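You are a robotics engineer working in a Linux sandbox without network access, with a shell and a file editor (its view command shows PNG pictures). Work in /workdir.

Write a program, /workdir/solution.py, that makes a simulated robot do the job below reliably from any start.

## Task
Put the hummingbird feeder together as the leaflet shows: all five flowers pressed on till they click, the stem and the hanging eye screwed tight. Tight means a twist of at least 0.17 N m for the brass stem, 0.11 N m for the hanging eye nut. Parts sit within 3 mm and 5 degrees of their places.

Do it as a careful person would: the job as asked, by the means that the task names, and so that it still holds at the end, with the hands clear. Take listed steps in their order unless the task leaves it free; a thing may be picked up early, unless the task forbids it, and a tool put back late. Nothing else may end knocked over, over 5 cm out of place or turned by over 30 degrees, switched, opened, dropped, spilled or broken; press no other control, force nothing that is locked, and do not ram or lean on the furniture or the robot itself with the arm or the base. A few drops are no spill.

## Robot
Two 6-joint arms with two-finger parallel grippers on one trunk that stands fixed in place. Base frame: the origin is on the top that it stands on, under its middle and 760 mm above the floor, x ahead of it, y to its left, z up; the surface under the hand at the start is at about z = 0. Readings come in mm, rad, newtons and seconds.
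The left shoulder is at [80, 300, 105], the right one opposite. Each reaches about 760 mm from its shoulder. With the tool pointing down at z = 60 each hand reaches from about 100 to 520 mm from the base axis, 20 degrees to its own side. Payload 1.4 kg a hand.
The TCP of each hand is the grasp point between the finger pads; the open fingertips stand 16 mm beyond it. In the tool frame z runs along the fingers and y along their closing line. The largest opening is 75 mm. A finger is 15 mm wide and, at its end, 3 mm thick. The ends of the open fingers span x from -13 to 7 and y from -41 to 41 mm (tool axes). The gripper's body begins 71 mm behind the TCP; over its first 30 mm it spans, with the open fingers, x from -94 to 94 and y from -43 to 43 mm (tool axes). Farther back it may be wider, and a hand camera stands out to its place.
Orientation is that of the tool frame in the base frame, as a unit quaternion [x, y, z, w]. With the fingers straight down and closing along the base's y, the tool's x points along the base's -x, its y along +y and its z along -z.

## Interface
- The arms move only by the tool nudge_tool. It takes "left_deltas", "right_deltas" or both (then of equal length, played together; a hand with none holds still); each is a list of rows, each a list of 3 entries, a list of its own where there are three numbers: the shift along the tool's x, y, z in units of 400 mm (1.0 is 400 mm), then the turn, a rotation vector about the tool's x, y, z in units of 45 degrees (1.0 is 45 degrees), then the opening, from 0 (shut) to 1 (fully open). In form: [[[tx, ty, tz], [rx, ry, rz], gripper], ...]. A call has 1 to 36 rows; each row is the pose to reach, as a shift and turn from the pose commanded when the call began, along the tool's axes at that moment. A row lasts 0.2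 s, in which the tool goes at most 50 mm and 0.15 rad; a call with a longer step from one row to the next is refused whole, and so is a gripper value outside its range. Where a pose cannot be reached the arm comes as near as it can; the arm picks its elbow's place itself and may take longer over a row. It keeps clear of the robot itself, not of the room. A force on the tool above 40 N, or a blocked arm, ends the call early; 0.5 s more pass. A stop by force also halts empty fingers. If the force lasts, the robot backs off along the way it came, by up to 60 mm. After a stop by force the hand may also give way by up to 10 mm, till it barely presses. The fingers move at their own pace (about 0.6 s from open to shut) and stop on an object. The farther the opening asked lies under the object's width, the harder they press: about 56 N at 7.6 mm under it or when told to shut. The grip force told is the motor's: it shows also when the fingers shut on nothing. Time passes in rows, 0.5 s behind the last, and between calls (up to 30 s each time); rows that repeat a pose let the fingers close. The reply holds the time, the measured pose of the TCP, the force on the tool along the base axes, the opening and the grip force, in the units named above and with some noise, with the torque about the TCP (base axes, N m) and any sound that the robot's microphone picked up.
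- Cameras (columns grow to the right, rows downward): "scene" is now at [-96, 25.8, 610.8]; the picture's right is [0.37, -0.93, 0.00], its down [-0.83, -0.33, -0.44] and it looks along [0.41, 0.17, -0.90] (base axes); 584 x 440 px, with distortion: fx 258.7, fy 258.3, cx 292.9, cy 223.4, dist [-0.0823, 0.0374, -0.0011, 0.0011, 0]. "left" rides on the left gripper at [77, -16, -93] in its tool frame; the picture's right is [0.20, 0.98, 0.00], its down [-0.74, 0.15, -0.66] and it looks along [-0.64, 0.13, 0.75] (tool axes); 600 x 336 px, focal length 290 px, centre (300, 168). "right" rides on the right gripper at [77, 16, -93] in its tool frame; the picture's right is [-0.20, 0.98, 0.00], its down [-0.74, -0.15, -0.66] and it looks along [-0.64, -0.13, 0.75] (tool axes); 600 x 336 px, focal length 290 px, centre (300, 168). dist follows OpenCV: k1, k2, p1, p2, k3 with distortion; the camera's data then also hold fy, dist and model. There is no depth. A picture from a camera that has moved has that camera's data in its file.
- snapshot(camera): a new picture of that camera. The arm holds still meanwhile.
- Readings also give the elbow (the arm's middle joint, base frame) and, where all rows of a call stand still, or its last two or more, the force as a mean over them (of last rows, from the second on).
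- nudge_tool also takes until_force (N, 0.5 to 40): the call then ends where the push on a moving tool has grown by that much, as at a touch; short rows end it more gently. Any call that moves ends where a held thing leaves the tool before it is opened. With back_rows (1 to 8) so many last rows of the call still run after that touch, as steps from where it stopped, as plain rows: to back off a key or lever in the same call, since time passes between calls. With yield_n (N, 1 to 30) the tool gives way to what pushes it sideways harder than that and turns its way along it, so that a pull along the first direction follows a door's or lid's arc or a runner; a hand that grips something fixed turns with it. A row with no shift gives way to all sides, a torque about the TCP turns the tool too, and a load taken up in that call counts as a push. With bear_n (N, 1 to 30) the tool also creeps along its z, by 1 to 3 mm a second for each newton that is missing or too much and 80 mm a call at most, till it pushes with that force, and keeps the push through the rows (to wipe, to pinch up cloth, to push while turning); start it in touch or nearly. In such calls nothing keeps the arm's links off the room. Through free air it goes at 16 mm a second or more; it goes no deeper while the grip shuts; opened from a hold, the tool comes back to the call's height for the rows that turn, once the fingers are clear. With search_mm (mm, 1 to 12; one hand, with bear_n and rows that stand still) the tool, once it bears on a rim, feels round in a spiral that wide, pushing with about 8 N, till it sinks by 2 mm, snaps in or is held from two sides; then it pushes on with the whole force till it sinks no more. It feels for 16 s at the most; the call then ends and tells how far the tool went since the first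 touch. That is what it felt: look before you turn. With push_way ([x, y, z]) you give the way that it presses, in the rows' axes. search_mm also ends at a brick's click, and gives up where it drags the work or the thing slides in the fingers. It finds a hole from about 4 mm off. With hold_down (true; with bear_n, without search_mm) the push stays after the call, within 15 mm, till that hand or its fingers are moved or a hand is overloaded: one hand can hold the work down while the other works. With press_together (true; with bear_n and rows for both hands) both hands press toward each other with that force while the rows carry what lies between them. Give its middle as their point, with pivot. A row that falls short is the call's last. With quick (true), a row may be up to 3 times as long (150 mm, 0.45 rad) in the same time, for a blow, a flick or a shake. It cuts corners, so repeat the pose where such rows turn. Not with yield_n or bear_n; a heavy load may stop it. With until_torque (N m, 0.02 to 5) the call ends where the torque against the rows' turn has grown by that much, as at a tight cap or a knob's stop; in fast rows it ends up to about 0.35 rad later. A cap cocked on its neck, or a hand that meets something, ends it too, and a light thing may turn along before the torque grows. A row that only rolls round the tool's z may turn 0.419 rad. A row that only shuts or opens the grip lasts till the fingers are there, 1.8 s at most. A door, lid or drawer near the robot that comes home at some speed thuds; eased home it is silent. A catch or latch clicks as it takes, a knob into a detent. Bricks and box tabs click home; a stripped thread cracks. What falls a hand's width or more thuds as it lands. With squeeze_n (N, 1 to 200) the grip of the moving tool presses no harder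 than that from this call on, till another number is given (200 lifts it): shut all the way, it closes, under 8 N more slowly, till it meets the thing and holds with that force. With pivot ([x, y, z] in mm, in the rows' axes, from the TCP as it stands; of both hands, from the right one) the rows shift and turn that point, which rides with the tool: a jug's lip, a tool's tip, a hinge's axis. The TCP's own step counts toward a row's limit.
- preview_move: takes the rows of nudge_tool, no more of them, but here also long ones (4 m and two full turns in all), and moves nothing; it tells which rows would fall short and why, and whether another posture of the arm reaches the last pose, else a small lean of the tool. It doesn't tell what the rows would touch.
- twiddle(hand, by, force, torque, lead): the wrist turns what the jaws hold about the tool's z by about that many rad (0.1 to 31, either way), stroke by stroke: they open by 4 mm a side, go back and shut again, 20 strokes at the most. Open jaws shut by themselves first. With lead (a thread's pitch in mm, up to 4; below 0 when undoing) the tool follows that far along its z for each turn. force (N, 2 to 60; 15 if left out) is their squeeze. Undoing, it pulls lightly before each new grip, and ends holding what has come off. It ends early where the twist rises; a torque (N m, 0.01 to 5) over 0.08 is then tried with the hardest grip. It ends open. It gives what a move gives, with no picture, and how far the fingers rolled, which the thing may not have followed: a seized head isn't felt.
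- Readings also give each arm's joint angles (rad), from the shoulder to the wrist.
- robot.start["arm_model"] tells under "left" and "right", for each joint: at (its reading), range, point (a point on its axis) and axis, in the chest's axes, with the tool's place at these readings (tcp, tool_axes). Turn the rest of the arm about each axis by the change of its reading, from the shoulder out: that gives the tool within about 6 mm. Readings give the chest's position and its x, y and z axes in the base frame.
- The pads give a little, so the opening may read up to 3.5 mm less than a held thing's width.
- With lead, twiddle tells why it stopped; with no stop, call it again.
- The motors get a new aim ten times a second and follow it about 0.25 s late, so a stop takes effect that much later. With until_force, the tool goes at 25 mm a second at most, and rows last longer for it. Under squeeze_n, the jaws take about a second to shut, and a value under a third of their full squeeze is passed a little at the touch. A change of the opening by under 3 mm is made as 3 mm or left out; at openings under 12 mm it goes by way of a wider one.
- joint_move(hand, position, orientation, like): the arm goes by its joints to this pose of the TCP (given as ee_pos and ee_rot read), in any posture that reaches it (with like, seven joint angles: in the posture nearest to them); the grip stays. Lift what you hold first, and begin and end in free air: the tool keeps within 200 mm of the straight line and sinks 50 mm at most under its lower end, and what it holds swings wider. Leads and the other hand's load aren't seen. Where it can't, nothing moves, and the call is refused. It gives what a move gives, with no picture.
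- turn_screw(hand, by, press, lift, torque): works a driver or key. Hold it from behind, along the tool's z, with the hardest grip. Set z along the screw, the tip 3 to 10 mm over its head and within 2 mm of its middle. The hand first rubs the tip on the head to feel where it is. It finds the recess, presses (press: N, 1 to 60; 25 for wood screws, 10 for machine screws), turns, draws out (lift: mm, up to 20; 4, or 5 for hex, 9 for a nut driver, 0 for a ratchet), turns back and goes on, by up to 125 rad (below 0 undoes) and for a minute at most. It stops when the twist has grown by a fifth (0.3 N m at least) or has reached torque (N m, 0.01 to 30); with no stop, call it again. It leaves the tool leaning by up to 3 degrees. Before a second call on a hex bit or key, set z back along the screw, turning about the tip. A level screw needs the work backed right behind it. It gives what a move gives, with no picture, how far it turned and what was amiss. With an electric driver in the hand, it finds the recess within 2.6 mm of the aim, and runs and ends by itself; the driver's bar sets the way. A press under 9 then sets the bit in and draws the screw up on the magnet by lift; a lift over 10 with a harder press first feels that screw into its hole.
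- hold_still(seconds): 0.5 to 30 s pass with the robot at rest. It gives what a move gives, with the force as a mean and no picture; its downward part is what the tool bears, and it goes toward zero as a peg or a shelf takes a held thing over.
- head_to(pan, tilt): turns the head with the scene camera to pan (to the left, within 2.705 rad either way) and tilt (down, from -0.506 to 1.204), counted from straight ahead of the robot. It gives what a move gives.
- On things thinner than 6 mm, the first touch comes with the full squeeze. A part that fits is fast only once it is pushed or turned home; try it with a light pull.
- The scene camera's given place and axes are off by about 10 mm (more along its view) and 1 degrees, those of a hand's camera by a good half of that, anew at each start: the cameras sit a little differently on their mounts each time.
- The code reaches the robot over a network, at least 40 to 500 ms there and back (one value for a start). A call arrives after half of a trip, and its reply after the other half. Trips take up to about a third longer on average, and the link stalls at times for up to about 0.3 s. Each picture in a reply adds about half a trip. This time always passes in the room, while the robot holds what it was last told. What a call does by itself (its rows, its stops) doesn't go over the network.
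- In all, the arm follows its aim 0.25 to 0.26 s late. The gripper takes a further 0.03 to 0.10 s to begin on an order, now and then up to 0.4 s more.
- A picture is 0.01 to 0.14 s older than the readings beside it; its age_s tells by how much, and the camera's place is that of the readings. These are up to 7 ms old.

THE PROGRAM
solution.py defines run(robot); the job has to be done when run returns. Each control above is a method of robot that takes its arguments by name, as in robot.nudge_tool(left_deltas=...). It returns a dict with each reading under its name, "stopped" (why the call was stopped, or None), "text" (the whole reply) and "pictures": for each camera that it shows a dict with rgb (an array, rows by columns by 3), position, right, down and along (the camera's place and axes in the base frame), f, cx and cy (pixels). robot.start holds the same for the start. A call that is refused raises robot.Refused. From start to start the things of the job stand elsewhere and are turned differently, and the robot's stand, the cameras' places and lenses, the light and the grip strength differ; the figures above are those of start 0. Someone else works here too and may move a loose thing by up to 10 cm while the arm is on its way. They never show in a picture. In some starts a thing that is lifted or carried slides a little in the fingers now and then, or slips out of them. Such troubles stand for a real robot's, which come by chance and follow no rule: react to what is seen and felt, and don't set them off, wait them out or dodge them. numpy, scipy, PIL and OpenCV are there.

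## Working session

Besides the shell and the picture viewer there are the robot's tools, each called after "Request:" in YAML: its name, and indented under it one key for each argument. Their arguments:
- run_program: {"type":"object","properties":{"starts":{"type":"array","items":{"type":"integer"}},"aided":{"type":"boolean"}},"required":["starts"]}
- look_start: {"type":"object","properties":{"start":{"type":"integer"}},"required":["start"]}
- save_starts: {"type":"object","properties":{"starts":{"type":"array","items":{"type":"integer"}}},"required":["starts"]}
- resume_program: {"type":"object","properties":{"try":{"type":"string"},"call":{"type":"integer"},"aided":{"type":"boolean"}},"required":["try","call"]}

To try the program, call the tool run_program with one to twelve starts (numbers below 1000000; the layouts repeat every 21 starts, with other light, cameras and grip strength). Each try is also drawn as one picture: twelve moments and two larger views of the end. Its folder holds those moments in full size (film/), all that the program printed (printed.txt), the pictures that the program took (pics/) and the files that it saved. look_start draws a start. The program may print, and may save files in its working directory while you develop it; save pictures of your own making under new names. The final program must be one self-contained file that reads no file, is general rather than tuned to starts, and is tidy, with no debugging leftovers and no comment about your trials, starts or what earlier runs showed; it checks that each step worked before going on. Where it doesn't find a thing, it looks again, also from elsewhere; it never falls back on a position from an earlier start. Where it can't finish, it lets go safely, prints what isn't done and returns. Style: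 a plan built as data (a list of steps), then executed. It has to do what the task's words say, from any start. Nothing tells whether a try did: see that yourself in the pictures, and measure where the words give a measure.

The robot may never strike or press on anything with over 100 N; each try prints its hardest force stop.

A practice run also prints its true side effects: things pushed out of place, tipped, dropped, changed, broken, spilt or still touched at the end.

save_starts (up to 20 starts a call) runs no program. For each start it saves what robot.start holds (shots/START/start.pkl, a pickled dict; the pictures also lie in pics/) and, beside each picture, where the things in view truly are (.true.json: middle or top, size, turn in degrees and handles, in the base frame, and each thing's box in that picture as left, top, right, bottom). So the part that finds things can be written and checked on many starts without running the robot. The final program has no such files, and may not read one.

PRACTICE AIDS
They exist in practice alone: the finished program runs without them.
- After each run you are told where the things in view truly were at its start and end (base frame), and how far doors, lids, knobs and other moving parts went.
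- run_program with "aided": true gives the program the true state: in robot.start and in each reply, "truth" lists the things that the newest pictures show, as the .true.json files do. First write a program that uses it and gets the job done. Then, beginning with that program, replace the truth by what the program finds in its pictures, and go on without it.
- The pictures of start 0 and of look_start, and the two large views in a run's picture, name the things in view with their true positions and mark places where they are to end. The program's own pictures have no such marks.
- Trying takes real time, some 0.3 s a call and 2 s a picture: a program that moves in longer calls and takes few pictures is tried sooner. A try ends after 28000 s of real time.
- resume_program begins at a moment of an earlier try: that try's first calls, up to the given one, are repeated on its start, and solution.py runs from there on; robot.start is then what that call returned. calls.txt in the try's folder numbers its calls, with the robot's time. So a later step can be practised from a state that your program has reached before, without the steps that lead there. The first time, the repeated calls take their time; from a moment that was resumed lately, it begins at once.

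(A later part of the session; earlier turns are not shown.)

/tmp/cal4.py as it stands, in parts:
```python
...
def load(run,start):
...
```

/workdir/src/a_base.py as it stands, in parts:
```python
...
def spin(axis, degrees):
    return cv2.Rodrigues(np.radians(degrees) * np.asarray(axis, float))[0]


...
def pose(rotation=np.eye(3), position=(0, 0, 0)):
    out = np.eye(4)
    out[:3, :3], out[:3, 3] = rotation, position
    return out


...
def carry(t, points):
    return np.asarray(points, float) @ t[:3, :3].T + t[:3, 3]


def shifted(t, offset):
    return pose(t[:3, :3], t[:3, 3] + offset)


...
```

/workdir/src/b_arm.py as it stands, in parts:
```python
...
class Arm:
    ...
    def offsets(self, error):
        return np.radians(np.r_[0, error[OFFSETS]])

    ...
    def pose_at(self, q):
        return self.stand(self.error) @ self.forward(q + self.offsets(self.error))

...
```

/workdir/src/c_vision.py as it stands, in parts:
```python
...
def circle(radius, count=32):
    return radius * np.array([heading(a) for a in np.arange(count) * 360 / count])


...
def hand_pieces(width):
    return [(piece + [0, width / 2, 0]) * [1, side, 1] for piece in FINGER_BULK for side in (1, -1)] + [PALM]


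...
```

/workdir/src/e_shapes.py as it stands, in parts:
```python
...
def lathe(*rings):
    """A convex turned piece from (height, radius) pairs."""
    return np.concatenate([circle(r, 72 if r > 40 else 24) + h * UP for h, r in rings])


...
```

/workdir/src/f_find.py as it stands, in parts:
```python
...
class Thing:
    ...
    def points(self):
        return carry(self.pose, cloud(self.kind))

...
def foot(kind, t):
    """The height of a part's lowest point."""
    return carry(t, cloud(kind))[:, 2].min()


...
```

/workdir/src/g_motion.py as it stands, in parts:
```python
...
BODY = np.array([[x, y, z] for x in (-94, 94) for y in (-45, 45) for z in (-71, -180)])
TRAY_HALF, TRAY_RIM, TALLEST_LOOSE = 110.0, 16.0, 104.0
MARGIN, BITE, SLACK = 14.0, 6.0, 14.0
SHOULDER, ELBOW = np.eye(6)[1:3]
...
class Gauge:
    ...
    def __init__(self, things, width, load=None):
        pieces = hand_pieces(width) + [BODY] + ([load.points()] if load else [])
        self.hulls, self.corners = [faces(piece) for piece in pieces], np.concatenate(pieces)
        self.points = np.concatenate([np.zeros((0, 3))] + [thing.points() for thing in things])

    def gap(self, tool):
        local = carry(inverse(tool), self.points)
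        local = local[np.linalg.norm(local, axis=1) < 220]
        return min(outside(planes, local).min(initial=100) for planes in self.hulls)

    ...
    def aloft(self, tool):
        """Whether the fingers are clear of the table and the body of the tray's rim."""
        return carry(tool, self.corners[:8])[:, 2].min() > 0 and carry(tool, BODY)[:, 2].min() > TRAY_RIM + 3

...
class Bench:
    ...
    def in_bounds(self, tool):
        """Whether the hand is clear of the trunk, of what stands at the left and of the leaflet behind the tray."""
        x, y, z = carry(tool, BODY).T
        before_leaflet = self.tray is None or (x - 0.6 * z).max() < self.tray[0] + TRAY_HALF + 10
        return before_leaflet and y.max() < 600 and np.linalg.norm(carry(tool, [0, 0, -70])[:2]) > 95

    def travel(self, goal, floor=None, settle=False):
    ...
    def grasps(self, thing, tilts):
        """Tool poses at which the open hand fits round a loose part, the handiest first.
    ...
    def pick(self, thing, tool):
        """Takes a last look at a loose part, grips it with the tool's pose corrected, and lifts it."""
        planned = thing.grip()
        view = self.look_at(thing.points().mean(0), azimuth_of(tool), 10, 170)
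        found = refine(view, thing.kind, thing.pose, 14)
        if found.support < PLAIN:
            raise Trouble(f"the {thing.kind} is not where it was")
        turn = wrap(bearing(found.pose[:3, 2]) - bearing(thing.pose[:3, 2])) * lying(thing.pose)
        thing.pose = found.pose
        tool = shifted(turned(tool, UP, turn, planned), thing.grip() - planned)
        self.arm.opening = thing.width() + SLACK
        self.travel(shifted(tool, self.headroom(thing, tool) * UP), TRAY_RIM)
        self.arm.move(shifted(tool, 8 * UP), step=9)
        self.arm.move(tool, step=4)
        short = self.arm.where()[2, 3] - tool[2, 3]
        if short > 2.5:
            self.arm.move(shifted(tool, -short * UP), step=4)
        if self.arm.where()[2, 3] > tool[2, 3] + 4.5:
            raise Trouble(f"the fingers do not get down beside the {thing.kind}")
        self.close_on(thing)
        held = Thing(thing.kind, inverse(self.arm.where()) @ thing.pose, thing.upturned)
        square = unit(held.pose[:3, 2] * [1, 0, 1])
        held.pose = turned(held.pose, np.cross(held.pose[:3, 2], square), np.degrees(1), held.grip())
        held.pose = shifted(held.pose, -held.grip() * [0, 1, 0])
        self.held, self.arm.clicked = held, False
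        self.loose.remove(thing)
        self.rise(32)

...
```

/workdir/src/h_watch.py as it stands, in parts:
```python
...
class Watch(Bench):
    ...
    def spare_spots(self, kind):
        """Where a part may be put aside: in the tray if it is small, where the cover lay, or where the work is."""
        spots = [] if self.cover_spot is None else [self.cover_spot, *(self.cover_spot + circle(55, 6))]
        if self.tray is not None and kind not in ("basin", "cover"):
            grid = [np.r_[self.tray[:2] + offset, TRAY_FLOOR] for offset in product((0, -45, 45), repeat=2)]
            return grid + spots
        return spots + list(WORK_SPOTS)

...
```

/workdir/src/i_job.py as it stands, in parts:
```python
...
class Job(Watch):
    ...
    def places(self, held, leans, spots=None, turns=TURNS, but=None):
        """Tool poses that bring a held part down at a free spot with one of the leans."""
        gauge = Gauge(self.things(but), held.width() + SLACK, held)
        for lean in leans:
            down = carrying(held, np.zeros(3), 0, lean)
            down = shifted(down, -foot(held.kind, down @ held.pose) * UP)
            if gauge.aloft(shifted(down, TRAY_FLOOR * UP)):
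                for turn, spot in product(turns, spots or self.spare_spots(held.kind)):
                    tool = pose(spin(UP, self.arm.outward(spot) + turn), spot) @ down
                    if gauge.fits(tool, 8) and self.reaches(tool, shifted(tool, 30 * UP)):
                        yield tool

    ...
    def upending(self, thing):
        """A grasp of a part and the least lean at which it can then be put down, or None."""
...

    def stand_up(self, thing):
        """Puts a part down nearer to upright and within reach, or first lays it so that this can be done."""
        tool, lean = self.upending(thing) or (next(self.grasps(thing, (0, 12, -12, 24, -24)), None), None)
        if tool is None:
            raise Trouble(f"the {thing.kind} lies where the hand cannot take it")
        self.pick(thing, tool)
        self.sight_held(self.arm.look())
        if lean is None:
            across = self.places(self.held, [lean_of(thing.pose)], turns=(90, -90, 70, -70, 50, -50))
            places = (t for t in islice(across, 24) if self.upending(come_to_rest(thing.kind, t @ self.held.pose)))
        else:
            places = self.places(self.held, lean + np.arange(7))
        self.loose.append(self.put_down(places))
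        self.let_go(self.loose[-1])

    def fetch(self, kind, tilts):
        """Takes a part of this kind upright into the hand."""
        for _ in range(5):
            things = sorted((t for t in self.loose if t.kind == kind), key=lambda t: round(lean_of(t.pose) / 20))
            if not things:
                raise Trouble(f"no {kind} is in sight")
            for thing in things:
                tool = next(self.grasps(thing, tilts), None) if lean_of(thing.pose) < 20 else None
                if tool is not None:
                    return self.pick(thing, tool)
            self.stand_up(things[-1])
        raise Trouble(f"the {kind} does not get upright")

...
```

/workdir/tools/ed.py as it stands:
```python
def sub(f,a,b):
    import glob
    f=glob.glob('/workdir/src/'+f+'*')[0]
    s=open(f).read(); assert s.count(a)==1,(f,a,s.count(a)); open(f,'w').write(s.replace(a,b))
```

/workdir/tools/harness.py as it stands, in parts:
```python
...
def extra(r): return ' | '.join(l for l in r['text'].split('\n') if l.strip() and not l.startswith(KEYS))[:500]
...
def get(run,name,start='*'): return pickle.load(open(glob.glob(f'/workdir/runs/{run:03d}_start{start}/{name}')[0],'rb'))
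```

View /workdir/view/a.png

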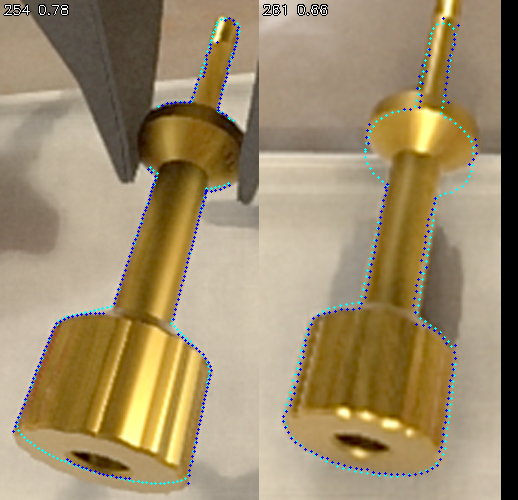

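```bash
cd /workdir; grep -l "leant" runs/0[34]*/dev.txt; python3 - <<'E'
import sys,glob,json; sys.path.insert(0,'/workdir/tools')
from show import *
for d in sorted(glob.glob('/workdir/runs/0[34]*/log.pkl')):
    L=pickle.load(open(d,'rb')); h=[(l['n'],extra(l['r'])[:70]) for l in L if 'leant' in l['r'].get('text','') or 'touch' in extra(l['r'])]
    if h: print(d.split('/')[-2],len(h),h[:2])
W=get(45,'views.pkl',35); arm=W[0].arm; L=get(45,'log.pkl',35)
print([t for t in W[0].truth if 'leaflet' in t['name'] or 'tray' in t['name']])
print(arm.points.round(),arm.axes.round(2),arm.home[:3,3],np.degrees(arm.rest).round())
for n in (313,314,315,363,364):
    q=np.array(L[n-1]['r']['left_joint angles'])[JOINTS]+arm.offsets(arm.error); t=np.eye(4); P=[]
    for point,axis,angle in zip(arm.points,arm.axes,np.degrees(q-arm.rest)):
        P.append(carry(t,point)); r=spin(axis,angle); t=t@pose(r,point-r@point)
    T=t@arm.home
    print(n,np.degrees(q).round(),np.round(P[2:]).tolist(),T[:3,3].round(),'body',carry(T,BODY).max(0).round())
rows=[]
for s in range(21):
    for f in glob.glob(f'/workdir/shots/{s}/pics/*scene.true.json'):
        J=json.load(open(f)); J=J if isinstance(J,list) else J.get('things',J)
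        g=lambda k:[(t['centre'],t['yaw'],t['size']) for t in J if k in t['name']]
        rows.append((s,g('leaflet'),[x[:2] for x in g('tray')]))
for r in rows: print(r)
E
```

```text
runs/045_start35/dev.txt
036_start15 3 [(370, 'the left tool went since the first touch: [-4.2, -1.0, 1.6] | stops so'), (404, 'the left tool went since the first touch: [-0.3, -0.3, 0.0] | stops so')]
038_start37 4 [(233, 'the left forearm leant on something, up to 7 N'), (234, 'the left forearm leant on something, up to 10 N')]
045_start35 7 [(314, 'the left forearm leant on something, up to 6 N'), (315, 'the left forearm leant on something, up to 5 N')]
[{'name': 'tray of feeder parts', 'centre': [340.0, 202.0, 8.0], 'size': [210.0, 210.0, 16.0], 'yaw': -90.0, 'tilt': 0, 'foot_top_z': [0.0, 16.0]}, {'name': 'hummingbird feeder leaflet', 'centre': [573.0, 222.0, 133.0], 'size': [420.0, 193.0, 265.0], 'yaw': -91.0, 'tilt': 0, 'foot_top_z': [0.0, 265.0]}]
[[ 60. 300.  64.]
 [ 80. 300. 105.]
 [192. 298. 344.]
 [444. 296. 352.]
 [483. 295. 278.]
 [443. 296. 243.]] [[ 0.    0.   -1.  ]
 [ 0.01  1.    0.  ]
 [ 0.01  1.    0.  ]
 [ 0.01  1.    0.  ]
 [ 1.   -0.01 -0.01]
 [ 0.01  0.01  1.  ]] [396.8 294.4 112.5] [ 1. 25. 77. 79. 90.  1.]
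313 [17. 41. 83. 78. 67. 44.] [[246.0, 244.0, 303.0], [473.0, 176.0, 216.0], [481.0, 174.0, 133.0], [430.0, 175.0, 118.0]] [339. 119.  29.] body [512. 249. 232.]
314 [17. 42. 83. 77. 67. 44.] [[247.0, 244.0, 303.0], [472.0, 176.0, 212.0], [481.0, 174.0, 129.0], [430.0, 175.0, 113.0]] [340. 119.  24.] body [512. 249. 227.]
315 [17. 42. 83. 77. 67. 44.] [[246.0, 244.0, 303.0], [472.0, 176.0, 211.0], [480.0, 173.0, 128.0], [430.0, 174.0, 113.0]] [340. 118.  24.] body [511. 248. 226.]
363 [18. 42. 82. 78. 67. 45.] [[247.0, 240.0, 302.0], [473.0, 168.0, 216.0], [481.0, 165.0, 132.0], [430.0, 167.0, 117.0]] [340. 112.  29.] body [512. 241. 232.]
364 [18. 42. 82. 77. 67. 45.] [[248.0, 240.0, 301.0], [473.0, 169.0, 212.0], [482.0, 166.0, 128.0], [431.0, 168.0, 113.0]] [341. 112.  24.] body [513. 242. 227.]
(0, [([535.0, 214.0, 133.0], -89.0, [420.0, 193.0, 265.0])], [([240.0, 202.0, 8.0], -90.0)])
(1, [([597.0, 194.0, 133.0], -97.0, [420.0, 193.0, 265.0])], [([340.0, 202.0, 8.0], -90.0)])
(2, [([594.0, 208.0, 133.0], -88.0, [420.0, 193.0, 265.0])], [([340.0, 202.0, 8.0], -90.0)])
(3, [([567.0, 210.0, 133.0], -89.0, [420.0, 193.0, 265.0])], [([340.0, 202.0, 8.0], -90.0)])
(4, [([618.0, 208.0, 133.0], -84.0, [420.0, 193.0, 265.0])], [([340.0, 202.0, 8.0], -90.0)])
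(5, [([613.0, 199.0, 133.0], -88.0, [420.0, 193.0, 265.0])], [([340.0, 202.0, 8.0], -90.0)])
(6, [([583.0, 208.0, 133.0], -87.0, [420.0, 193.0, 265.0])], [([340.0, 202.0, 8.0], -90.0)])
(7, [([589.0, 190.0, 133.0], -97.0, [420.0, 193.0, 265.0])], [([340.0, 202.0, 8.0], -90.0)])
(8, [([571.0, 214.0, 133.0], -88.0, [420.0, 193.0, 265.0])], [([340.0, 202.0, 8.0], -90.0)])
(9, [([552.0, 211.0, 133.0], -82.0, [420.0, 193.0, 265.0])], [([290.0, 202.0, 8.0], -90.0)])
(10, [([613.0, 212.0, 133.0], -84.0, [420.0, 193.0, 265.0])], [([340.0, 202.0, 8.0], -90.0)])
(11, [([512.0, 219.0, 133.0], -90.0, [420.0, 193.0, 265.0])], [([240.0, 202.0, 8.0], -90.0)])
(12, [([596.0, 213.0, 133.0], -86.0, [420.0, 193.0, 265.0])], [([340.0, 202.0, 8.0], -90.0)])
(13, [([604.0, 199.0, 133.0], -92.0, [420.0, 193.0, 265.0])], [([340.0, 202.0, 8.0], -90.0)])
(14, [([573.0, 222.0, 133.0], -91.0, [420.0, 193.0, 265.0])], [([340.0, 202.0, 8.0], -90.0)])
(15, [([618.0, 204.0, 133.0], -84.0, [420.0, 193.0, 265.0])], [([340.0, 202.0, 8.0], -90.0)])
(16, [([589.0, 213.0, 133.0], -85.0, [420.0, 193.0, 265.0])], [([339.0, 182.0, 8.0], -92.0)])
(17, [([606.0, 206.0, 133.0], -91.0, [420.0, 193.0, 265.0])], [([340.0, 202.0, 8.0], -90.0)])
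(18, [([599.0, 189.0, 133.0], -87.0, [420.0, 193.0, 265.0])], [([341.0, 197.0, 8.0], -86.0)])
(19, [([556.0, 207.0, 133.0], -86.0, [420.0, 193.0, 265.0])], [([290.0, 202.0, 8.0], -90.0)])
(20, [([537.0, 202.0, 133.0], -91.0, [420.0, 193.0, 265.0])], [([290.0, 202.0, 8.0], -90.0)])
```

```bash
cd /workdir; python3 - <<'E'
import sys; sys.path.insert(0,'/workdir/tools')
from ed import *
sub('g','''TRAY_HALF, TRAY_RIM, TALLEST_LOOSE = 110.0, 16.0, 104.0
''','''WRIST, WRIST_RADIUS = np.array([-46, 0, -165]), 84.0
TRAY_HALF, TRAY_RIM, TALLEST_LOOSE = 105.0, 16.0, 104.0
# The leaflet stands a little way behind the tray and leans back.
LEAFLET_GAP, INTO_LEAFLET = 20.0, spin([0, 1, 0], 20)[:, 0]
''')
sub('g','''        x, y, z = carry(tool, BODY).T
        before_leaflet = self.tray is None or (x - 0.6 * z).max() < self.tray[0] + TRAY_HALF + 10
        return before_leaflet and y.max() < 600 and np.linalg.norm(carry(tool, [0, 0, -70])[:2]) > 95
''','''        body = carry(tool, BODY)
        foremost = max((body[::2] @ INTO_LEAFLET).max(), carry(tool, WRIST) @ INTO_LEAFLET + WRIST_RADIUS)
        before_leaflet = self.tray is None or foremost < INTO_LEAFLET[0] * (self.tray[0] + TRAY_HALF + LEAFLET_GAP)
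        return before_leaflet and body[:, 1].max() < 600 and np.linalg.norm(carry(tool, [0, 0, -70])[:2]) > 95
''')
sub('g','tool[2, 3] + 4.5:','tool[2, 3] + 9:')
sub('h','product((0, -45, 45), repeat=2)','product((0, -38, 38), repeat=2)')
sub('i','''            down = shifted(down, -foot(held.kind, down @ held.pose) * UP)
''','''            points = carry(down, held.points())
            down = shifted(down, -np.r_[(points.min(0) + points.max(0))[:2] / 2, points[:, 2].min()])
''')
sub('i','''    def stand_up(self, thing):
        """Puts a part down nearer to upright and within reach, or first lays it so that this can be done."""
        tool, lean = self.upending(thing) or (next(self.grasps(thing, (0, 12, -12, 24, -24)), None), None)
''','''    def stand_up(self, thing, at_once):
        """Puts a part down nearer to upright and within reach, or first lays it so that this can be done."""
        plainly = next(self.grasps(thing, (0, 12, -12, 24, -24)), None), None
        tool, lean = at_once and self.upending(thing) or plainly
''')
sub('i','''        for _ in range(5):
            things = sorted(''','''        for attempt in range(5):
            things = sorted(''')
sub('i','self.stand_up(things[-1])','self.stand_up(things[-1], at_once=attempt > 0 or self.setbacks % 3 < 2)')
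E
cat /tmp/up.py; python3 - <<'E'
import sys; sys.path.insert(0,'/workdir/tools')
from show import *
for run,start,ns,foot_ in ((38,37,(232,233,234),492),(45,35,(313,314,315),476)):
    W=get(run,'views.pkl',start); arm=W[0].arm; L=get(run,'log.pkl',start)
    for n in ns:
        T=arm.pose_at(np.array(L[n-1]['r']['left_joint angles'])[JOINTS])
        print(run,n,T[:3,3].round(),'wrist',carry(T,WRIST).round(),((carry(T,WRIST)@INTO_LEAFLET+WRIST_RADIUS)/.94).round(),'plate',((carry(T,BODY)[::2]@INTO_LEAFLET).max()/.94).round(),'foot',foot_)
E
```

```text
import sys; sys.path.insert(0,'/workdir/tools')
from mock import *
def desc(j,t):
    f=t[:3,2]; az=azimuth_of(t); return 'az%+4.0f tilt%+3.0f'%(wrap(az-j.arm.outward(t[:3,3])),np.degrees(np.arctan2(f@heading(az),-f[2])))
_pick=Bench.pick
def pick(s,th,tool): M.txt+=' | pick '+desc(s,tool); _pick(s,th,tool)
Bench.pick=pick
_pd=Job.put_down
def pd(s,*a):
    h=s.held; r=_pd(s,*a); t=s.arm.where(); M.txt+=' put '+desc(s,t)+' lean %.0f at %s'%(lean_of(t@h.pose),r.core()[:2].round()); return r
Job.put_down=pd
kind,lean=sys.argv[1],float(sys.argv[2])
for tx,x,y in eval(sys.argv[3]):
  for yaw in range(0,360,int(sys.argv[4]) if len(sys.argv)>4 else 45):
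    j=layout(tx); 

    j.loose=[t for t in j.loose if t.kind in ('cup','nut','stem') and t.kind!=kind and (kind=='flower' or kind=='stem' and np.linalg.norm(t.core()[:2]-[x,y])>75)]+[mk(kind,x,y,4,lean,yaw)]
    j.feeder=[mk('basin',190,-25,0),mk('cover',190,-25,28)]; M.txt=''; M.ext=[]; t0=time.time()
    try: j.fetch(kind,(12,18))
    except Trouble as e: M.txt+=' TROUBLE '+str(e)
    E=np.array(M.ext or [np.zeros(6)]); print(tx,yaw,M.txt,'ext',E[:,:2].min(0).round(),E[:,3:5].max(0).round(),'%.0fs'%(time.time()-t0),flush=True)
38 232 [297. 226.  97.] wrist [215.  82. 142.] 253.0 plate 261.0 foot 492
38 233 [298. 224.  72.] wrist [216.  80. 117.] 263.0 plate 271.0 foot 492
38 234 [298. 225.  71.] wrist [216.  81. 116.] 263.0 plate 271.0 foot 492
45 313 [340. 119.  34.] wrist [445. 185. 152.] 479.0 plate 446.0 foot 476
45 314 [341. 119.  29.] wrist [445. 185. 148.] 480.0 plate 448.0 foot 476
45 315 [341. 118.  29.] wrist [445. 184. 148.] 480.0 plate 448.0 foot 476
```

```bash
cd /workdir; python3 - <<'E'
import sys; sys.path.insert(0,'/workdir/tools')
from ed import *
sub('g','''WRIST, WRIST_RADIUS = np.array([-46, 0, -165]), 84.0
''','''WRIST = lathe((-133, 80), (-197, 80))[::2] + [-46, 0, 0]
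''')
sub('g','''        foremost = max((body[::2] @ INTO_LEAFLET).max(), carry(tool, WRIST) @ INTO_LEAFLET + WRIST_RADIUS)
''','''        foremost = (np.r_[body[::2], carry(tool, WRIST)] @ INTO_LEAFLET).max()
''')
sub('g','hand_pieces(width) + [BODY] +','hand_pieces(width) + [BODY, WRIST] +')
sub('g','axis=1) < 220]','axis=1) < 250]')
sub('g','carry(tool, BODY)[:, 2].min() > TRAY_RIM + 3','carry(tool, np.r_[BODY, WRIST])[:, 2].min() > TRAY_RIM + 3')
sub('g','lathe((-133, 80), (-197, 80))[::2] + [-46, 0, 0]','np.concatenate([circle(80, 16) + [-46, 0, z] for z in (-133, -197)])')
E
(timeout 560 python3 /tmp/up.py stem 92 "((340,400,165),(240,300,165))" 30 > /tmp/u1.txt 2>&1 &  timeout 560 python3 /tmp/up.py nut 90 "((340,350,123),(340,410,270),(240,230,130))" 45 > /tmp/u2.txt 2>&1; wait); cut -c1-250 /tmp/u1.txt /tmp/u2.txt
```

```text
340 0  | pick az +19 tilt+24 put az +89 tilt+24 lean 92 at [320. 162.] | pick az -93 tilt+31 put az-104 tilt-60 lean 1 at [372. 238.] | pick az  +3 tilt+12 ext [208.   6.] [503. 392.] 4s
340 30  TROUBLE the stem lies where the hand cannot take it ext [0. 0.] [0. 0.] 0s
340 60  | pick az +75 tilt+24 put az +89 tilt+24 lean 92 at [320. 162.] | pick az -93 tilt+31 put az-104 tilt-60 lean 1 at [372. 238.] | pick az  +3 tilt+12 ext [208.   6.] [495. 392.] 4s
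340 90  | pick az -77 tilt+31 put az-104 tilt-60 lean 1 at [372. 238.] | pick az  +3 tilt+12 ext [208.   6.] [469. 394.] 3s
340 120  | pick az -44 tilt+31 put az-104 tilt-60 lean 1 at [372. 238.] | pick az  +3 tilt+12 ext [208.   6.] [439. 386.] 3s
340 150  | pick az -10 tilt+31 put az-104 tilt-60 lean 1 at [372. 238.] | pick az  +3 tilt+12 ext [180.   6.] [419. 328.] 2s
340 180  | pick az +25 tilt+31 put az-104 tilt-60 lean 1 at [372. 238.] | pick az  +3 tilt+12 ext [171.   6.] [415. 328.] 3s
340 210  | pick az +59 tilt+31 put az-104 tilt-60 lean 1 at [372. 238.] | pick az  +3 tilt+12 ext [179.   6.] [418. 330.] 3s
340 240  | pick az +90 tilt+31 put az-104 tilt-60 lean 1 at [372. 238.] | pick az  +3 tilt+12 ext [208. -55.] [439. 332.] 3s
340 270  | pick az -62 tilt +0 put az +88 tilt +0 lean 92 at [320. 162.] | pick az -93 tilt+31 put az-104 tilt-60 lean 1 at [372. 238.] | pick az  +3 tilt+12 ext [208.   6.] [469. 392.] 5s
340 300  | pick az -34 tilt+24 put az +89 tilt+24 lean 92 at [320. 162.] | pick az -93 tilt+31 put az-104 tilt-60 lean 1 at [372. 238.] | pick az  +3 tilt+12 ext [208.   6.] [496. 392.] 5s
340 330  TROUBLE the stem lies where the hand cannot take it ext [0. 0.] [0. 0.] 0s
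240 0  | pick az +25 tilt+24 put az +88 tilt+24 lean 92 at [214. 165.] | pick az -94 tilt+31 put az-103 tilt-60 lean 1 at [234. 238.] | pick az  +3 tilt+12 ext [49. 16.] [403. 385.] 8s
240 30  TROUBLE the stem lies where the hand cannot take it ext [0. 0.] [0. 0.] 0s
240 60  | pick az +80 tilt+24 put az +88 tilt+24 lean 92 at [214. 165.] | pick az -94 tilt+31 put az-103 tilt-60 lean 1 at [234. 238.] | pick az  +3 tilt+12 ext [49. 16.] [400. 385.] 8s
240 90  | pick az -71 tilt+31 put az-103 tilt-60 lean 1 at [234. 238.] | pick az  +3 tilt+12 ext [49. 16.] [400. 393.] 4s
240 120  | pick az -37 tilt+31 put az-103 tilt-60 lean 1 at [234. 238.] | pick az  +3 tilt+12 ext [49. 16.] [400. 385.] 4s
240 150  | pick az  -1 tilt+31 put az-103 tilt-60 lean 1 at [234. 238.] | pick az  +3 tilt+12 ext [ 49. -14.] [399. 330.] 5s
240 180  | pick az +36 tilt+31 put az-103 tilt-60 lean 1 at [234. 238.] | pick az  +3 tilt+12 ext [ 49. -11.] [399. 330.] 5s
240 210  | pick az +70 tilt+26 put az +89 tilt-59 lean 7 at [241. 385.] | pick az  +5 tilt+12 ext [86. 40.] [399. 613.] 5s
240 240  | pick az+100 tilt+26 put az +89 tilt-59 lean 7 at [241. 385.] | pick az  +5 tilt+12 ext [86. -5.] [400. 613.] 5s
240 270  | pick az -52 tilt-26 put az  -0 tilt+59 lean 7 at [269. 202.] | pick az  -0 tilt+12 ext [ 63. -62.] [402. 332.] 4s
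240 300  | pick az -26 tilt+24 put az +88 tilt+24 lean 92 at [214. 165.] | pick az -94 tilt+31 put az-103 tilt-60 lean 1 at [234. 238.] | pick az  +3 tilt+12 ext [49. 16.] [402. 385.] 9s
240 330  TROUBLE the stem lies where the hand cannot take it ext [0. 0.] [0. 0.] 0s
340 0  | pick az +31 tilt-12 put az  +0 tilt+39 lean 39 at [325. 204.] | pick az  +0 tilt+12 ext [133.  55.] [505. 328.] 3s
340 45  | pick az-105 tilt+26 put az -59 tilt-36 lean 28 at [336. 232.] | pick az -59 tilt+12 ext [259.  17.] [471. 351.] 3s
340 90  | pick az -60 tilt+31 put az -59 tilt-39 lean 20 at [297. 195.] | pick az -59 tilt+12 ext [224. -29.] [419. 329.] 4s
340 135  | pick az -14 tilt+31 put az -59 tilt-39 lean 20 at [297. 195.] | pick az -59 tilt+12 ext [190. -29.] [410. 327.] 4s
340 180  | pick az +32 tilt+31 put az -59 tilt-39 lean 20 at [297. 195.] | pick az -59 tilt+12 ext [169. -29.] [400. 328.] 4s
340 225  | pick az +77 tilt+31 put az -59 tilt-39 lean 20 at [297. 195.] | pick az -59 tilt+12 ext [190. -36.] [409. 330.] 5s
340 270  | pick az -58 tilt-26 put az  +0 tilt+36 lean 28 at [327. 203.] | pick az  -0 tilt+12 ext [139. -56.] [428. 328.] 3s
340 315  | pick az -13 tilt-12 put az  +0 tilt+39 lean 39 at [325. 204.] | pick az  -0 tilt+12 ext [133. -11.] [482. 327.] 3s
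340 0  | pick az  +5 tilt+12 put az +92 tilt+12 lean 90 at [330. 189.] | pick az -89 tilt+31 put az -59 tilt-39 lean 20 at [297. 195.] | pick az -59 tilt+12 ext [224. -29.] [489. 374.] 5s
340 45  | pick az +50 tilt+12 put az +92 tilt+12 lean 90 at [330. 189.] | pick az -89 tilt+31 put az -59 tilt-39 lean 20 at [297. 195.] | pick az -59 tilt+12 ext [224. -29.] [498. 374.] 6s
340 90  | pick az -86 tilt+31 put az -59 tilt-39 lean 20 at [297. 195.] | pick az -59 tilt+12 ext [224. -29.] [479. 451.] 3s
340 135  | pick az -41 tilt+31 put az -59 tilt-39 lean 20 at [297. 195.] | pick az -59 tilt+12 ext [224. -29.] [470. 430.] 3s
340 180  | pick az  +5 tilt+31 put az -59 tilt-39 lean 20 at [297. 195.] | pick az -59 tilt+12 ext [224. -29.] [448. 337.] 3s
340 225  | pick az +51 tilt+31 put az -59 tilt-39 lean 20 at [297. 195.] | pick az -59 tilt+12 ext [224. -29.] [470. 334.] 3s
340 270  | pick az +96 tilt+31 put az -59 tilt-39 lean 20 at [297. 195.] | pick az -59 tilt+12 ext [224. -29.] [478. 334.] 4s
340 315  | pick az -40 tilt+12 put az +92 tilt+12 lean 90 at [330. 189.] | pick az -89 tilt+31 put az -59 tilt-39 lean 20 at [297. 195.] | pick az -59 tilt+12 ext [224. -29.] [498. 379.] 6s
240 0  | pick az +44 tilt-12 put az  +0 tilt+39 lean 39 at [263. 205.] | pick az  +0 tilt+12 ext [74. 61.] [398. 328.] 5s
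240 45  | pick az -92 tilt+31 put az -14 tilt-39 lean 20 at [200. 235.] | pick az +34 tilt+12 ext [84. 61.] [400. 330.] 4s
240 90  | pick az -46 tilt+31 put az -14 tilt-39 lean 20 at [200. 235.] | pick az +34 tilt+12 ext [84. 61.] [400. 327.] 5s
240 135  | pick az  +0 tilt+31 put az -14 tilt-39 lean 20 at [200. 235.] | pick az +34 tilt+12 ext [70. 61.] [399. 328.] 4s
240 180  | pick az +46 tilt+31 put az -14 tilt-39 lean 20 at [200. 235.] | pick az +34 tilt+12 ext [49. 61.] [398. 328.] 5s
240 225  | pick az +91 tilt+26 put az  +0 tilt-36 lean 28 at [202. 196.] | pick az +24 tilt+12 ext [85.  9.] [399. 330.] 5s
240 270  | pick az -44 tilt-20 put az  +0 tilt+36 lean 34 at [264. 204.] | pick az  -0 tilt+12 ext [ 79. -40.] [400. 327.] 3s
240 315  | pick az  +0 tilt-26 put az  +0 tilt+36 lean 28 at [265. 204.] | pick az  -0 tilt+12 ext [ 80. -22.] [400. 327.] 3s
```

```bash
cd /workdir; python3 - <<'E'
import sys; sys.path.insert(0,'/workdir/tools')
from ed import *
sub('i','(0, 12, -12, 24, -24)','(0, 12, -12, 24, -24, 33)')
E
timeout 100 python3 /tmp/up.py stem 92 "((340,385,165),)" 165 | cut -c1-200; free -m
```

```text
340 0  | pick az +20 tilt+24 put az +89 tilt+24 lean 92 at [320. 162.] | pick az -93 tilt+31 put az+104 tilt-60 lean 1 at [334. 201.] | pick az  -3 tilt+12 ext [205.  81.] [488. 441.] 4s
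340 165  | pick az  +9 tilt+31 put az+104 tilt-60 lean 1 at [334. 201.] | pick az  -3 tilt+12 ext [152. 114.] [429. 442.] 3s
340 330  | pick az  -7 tilt+24 put az +89 tilt+24 lean 92 at [320. 162.] | pick az -93 tilt+31 put az+104 tilt-60 lean 1 at [334. 201.] | pick az  -3 tilt+12 ext [205.  70.] [497. 441.] 4s
               total        used        free      shared  buff/cache   available
Mem:            3984         354        3374          13         485        3630
Swap:              0           0           0
```

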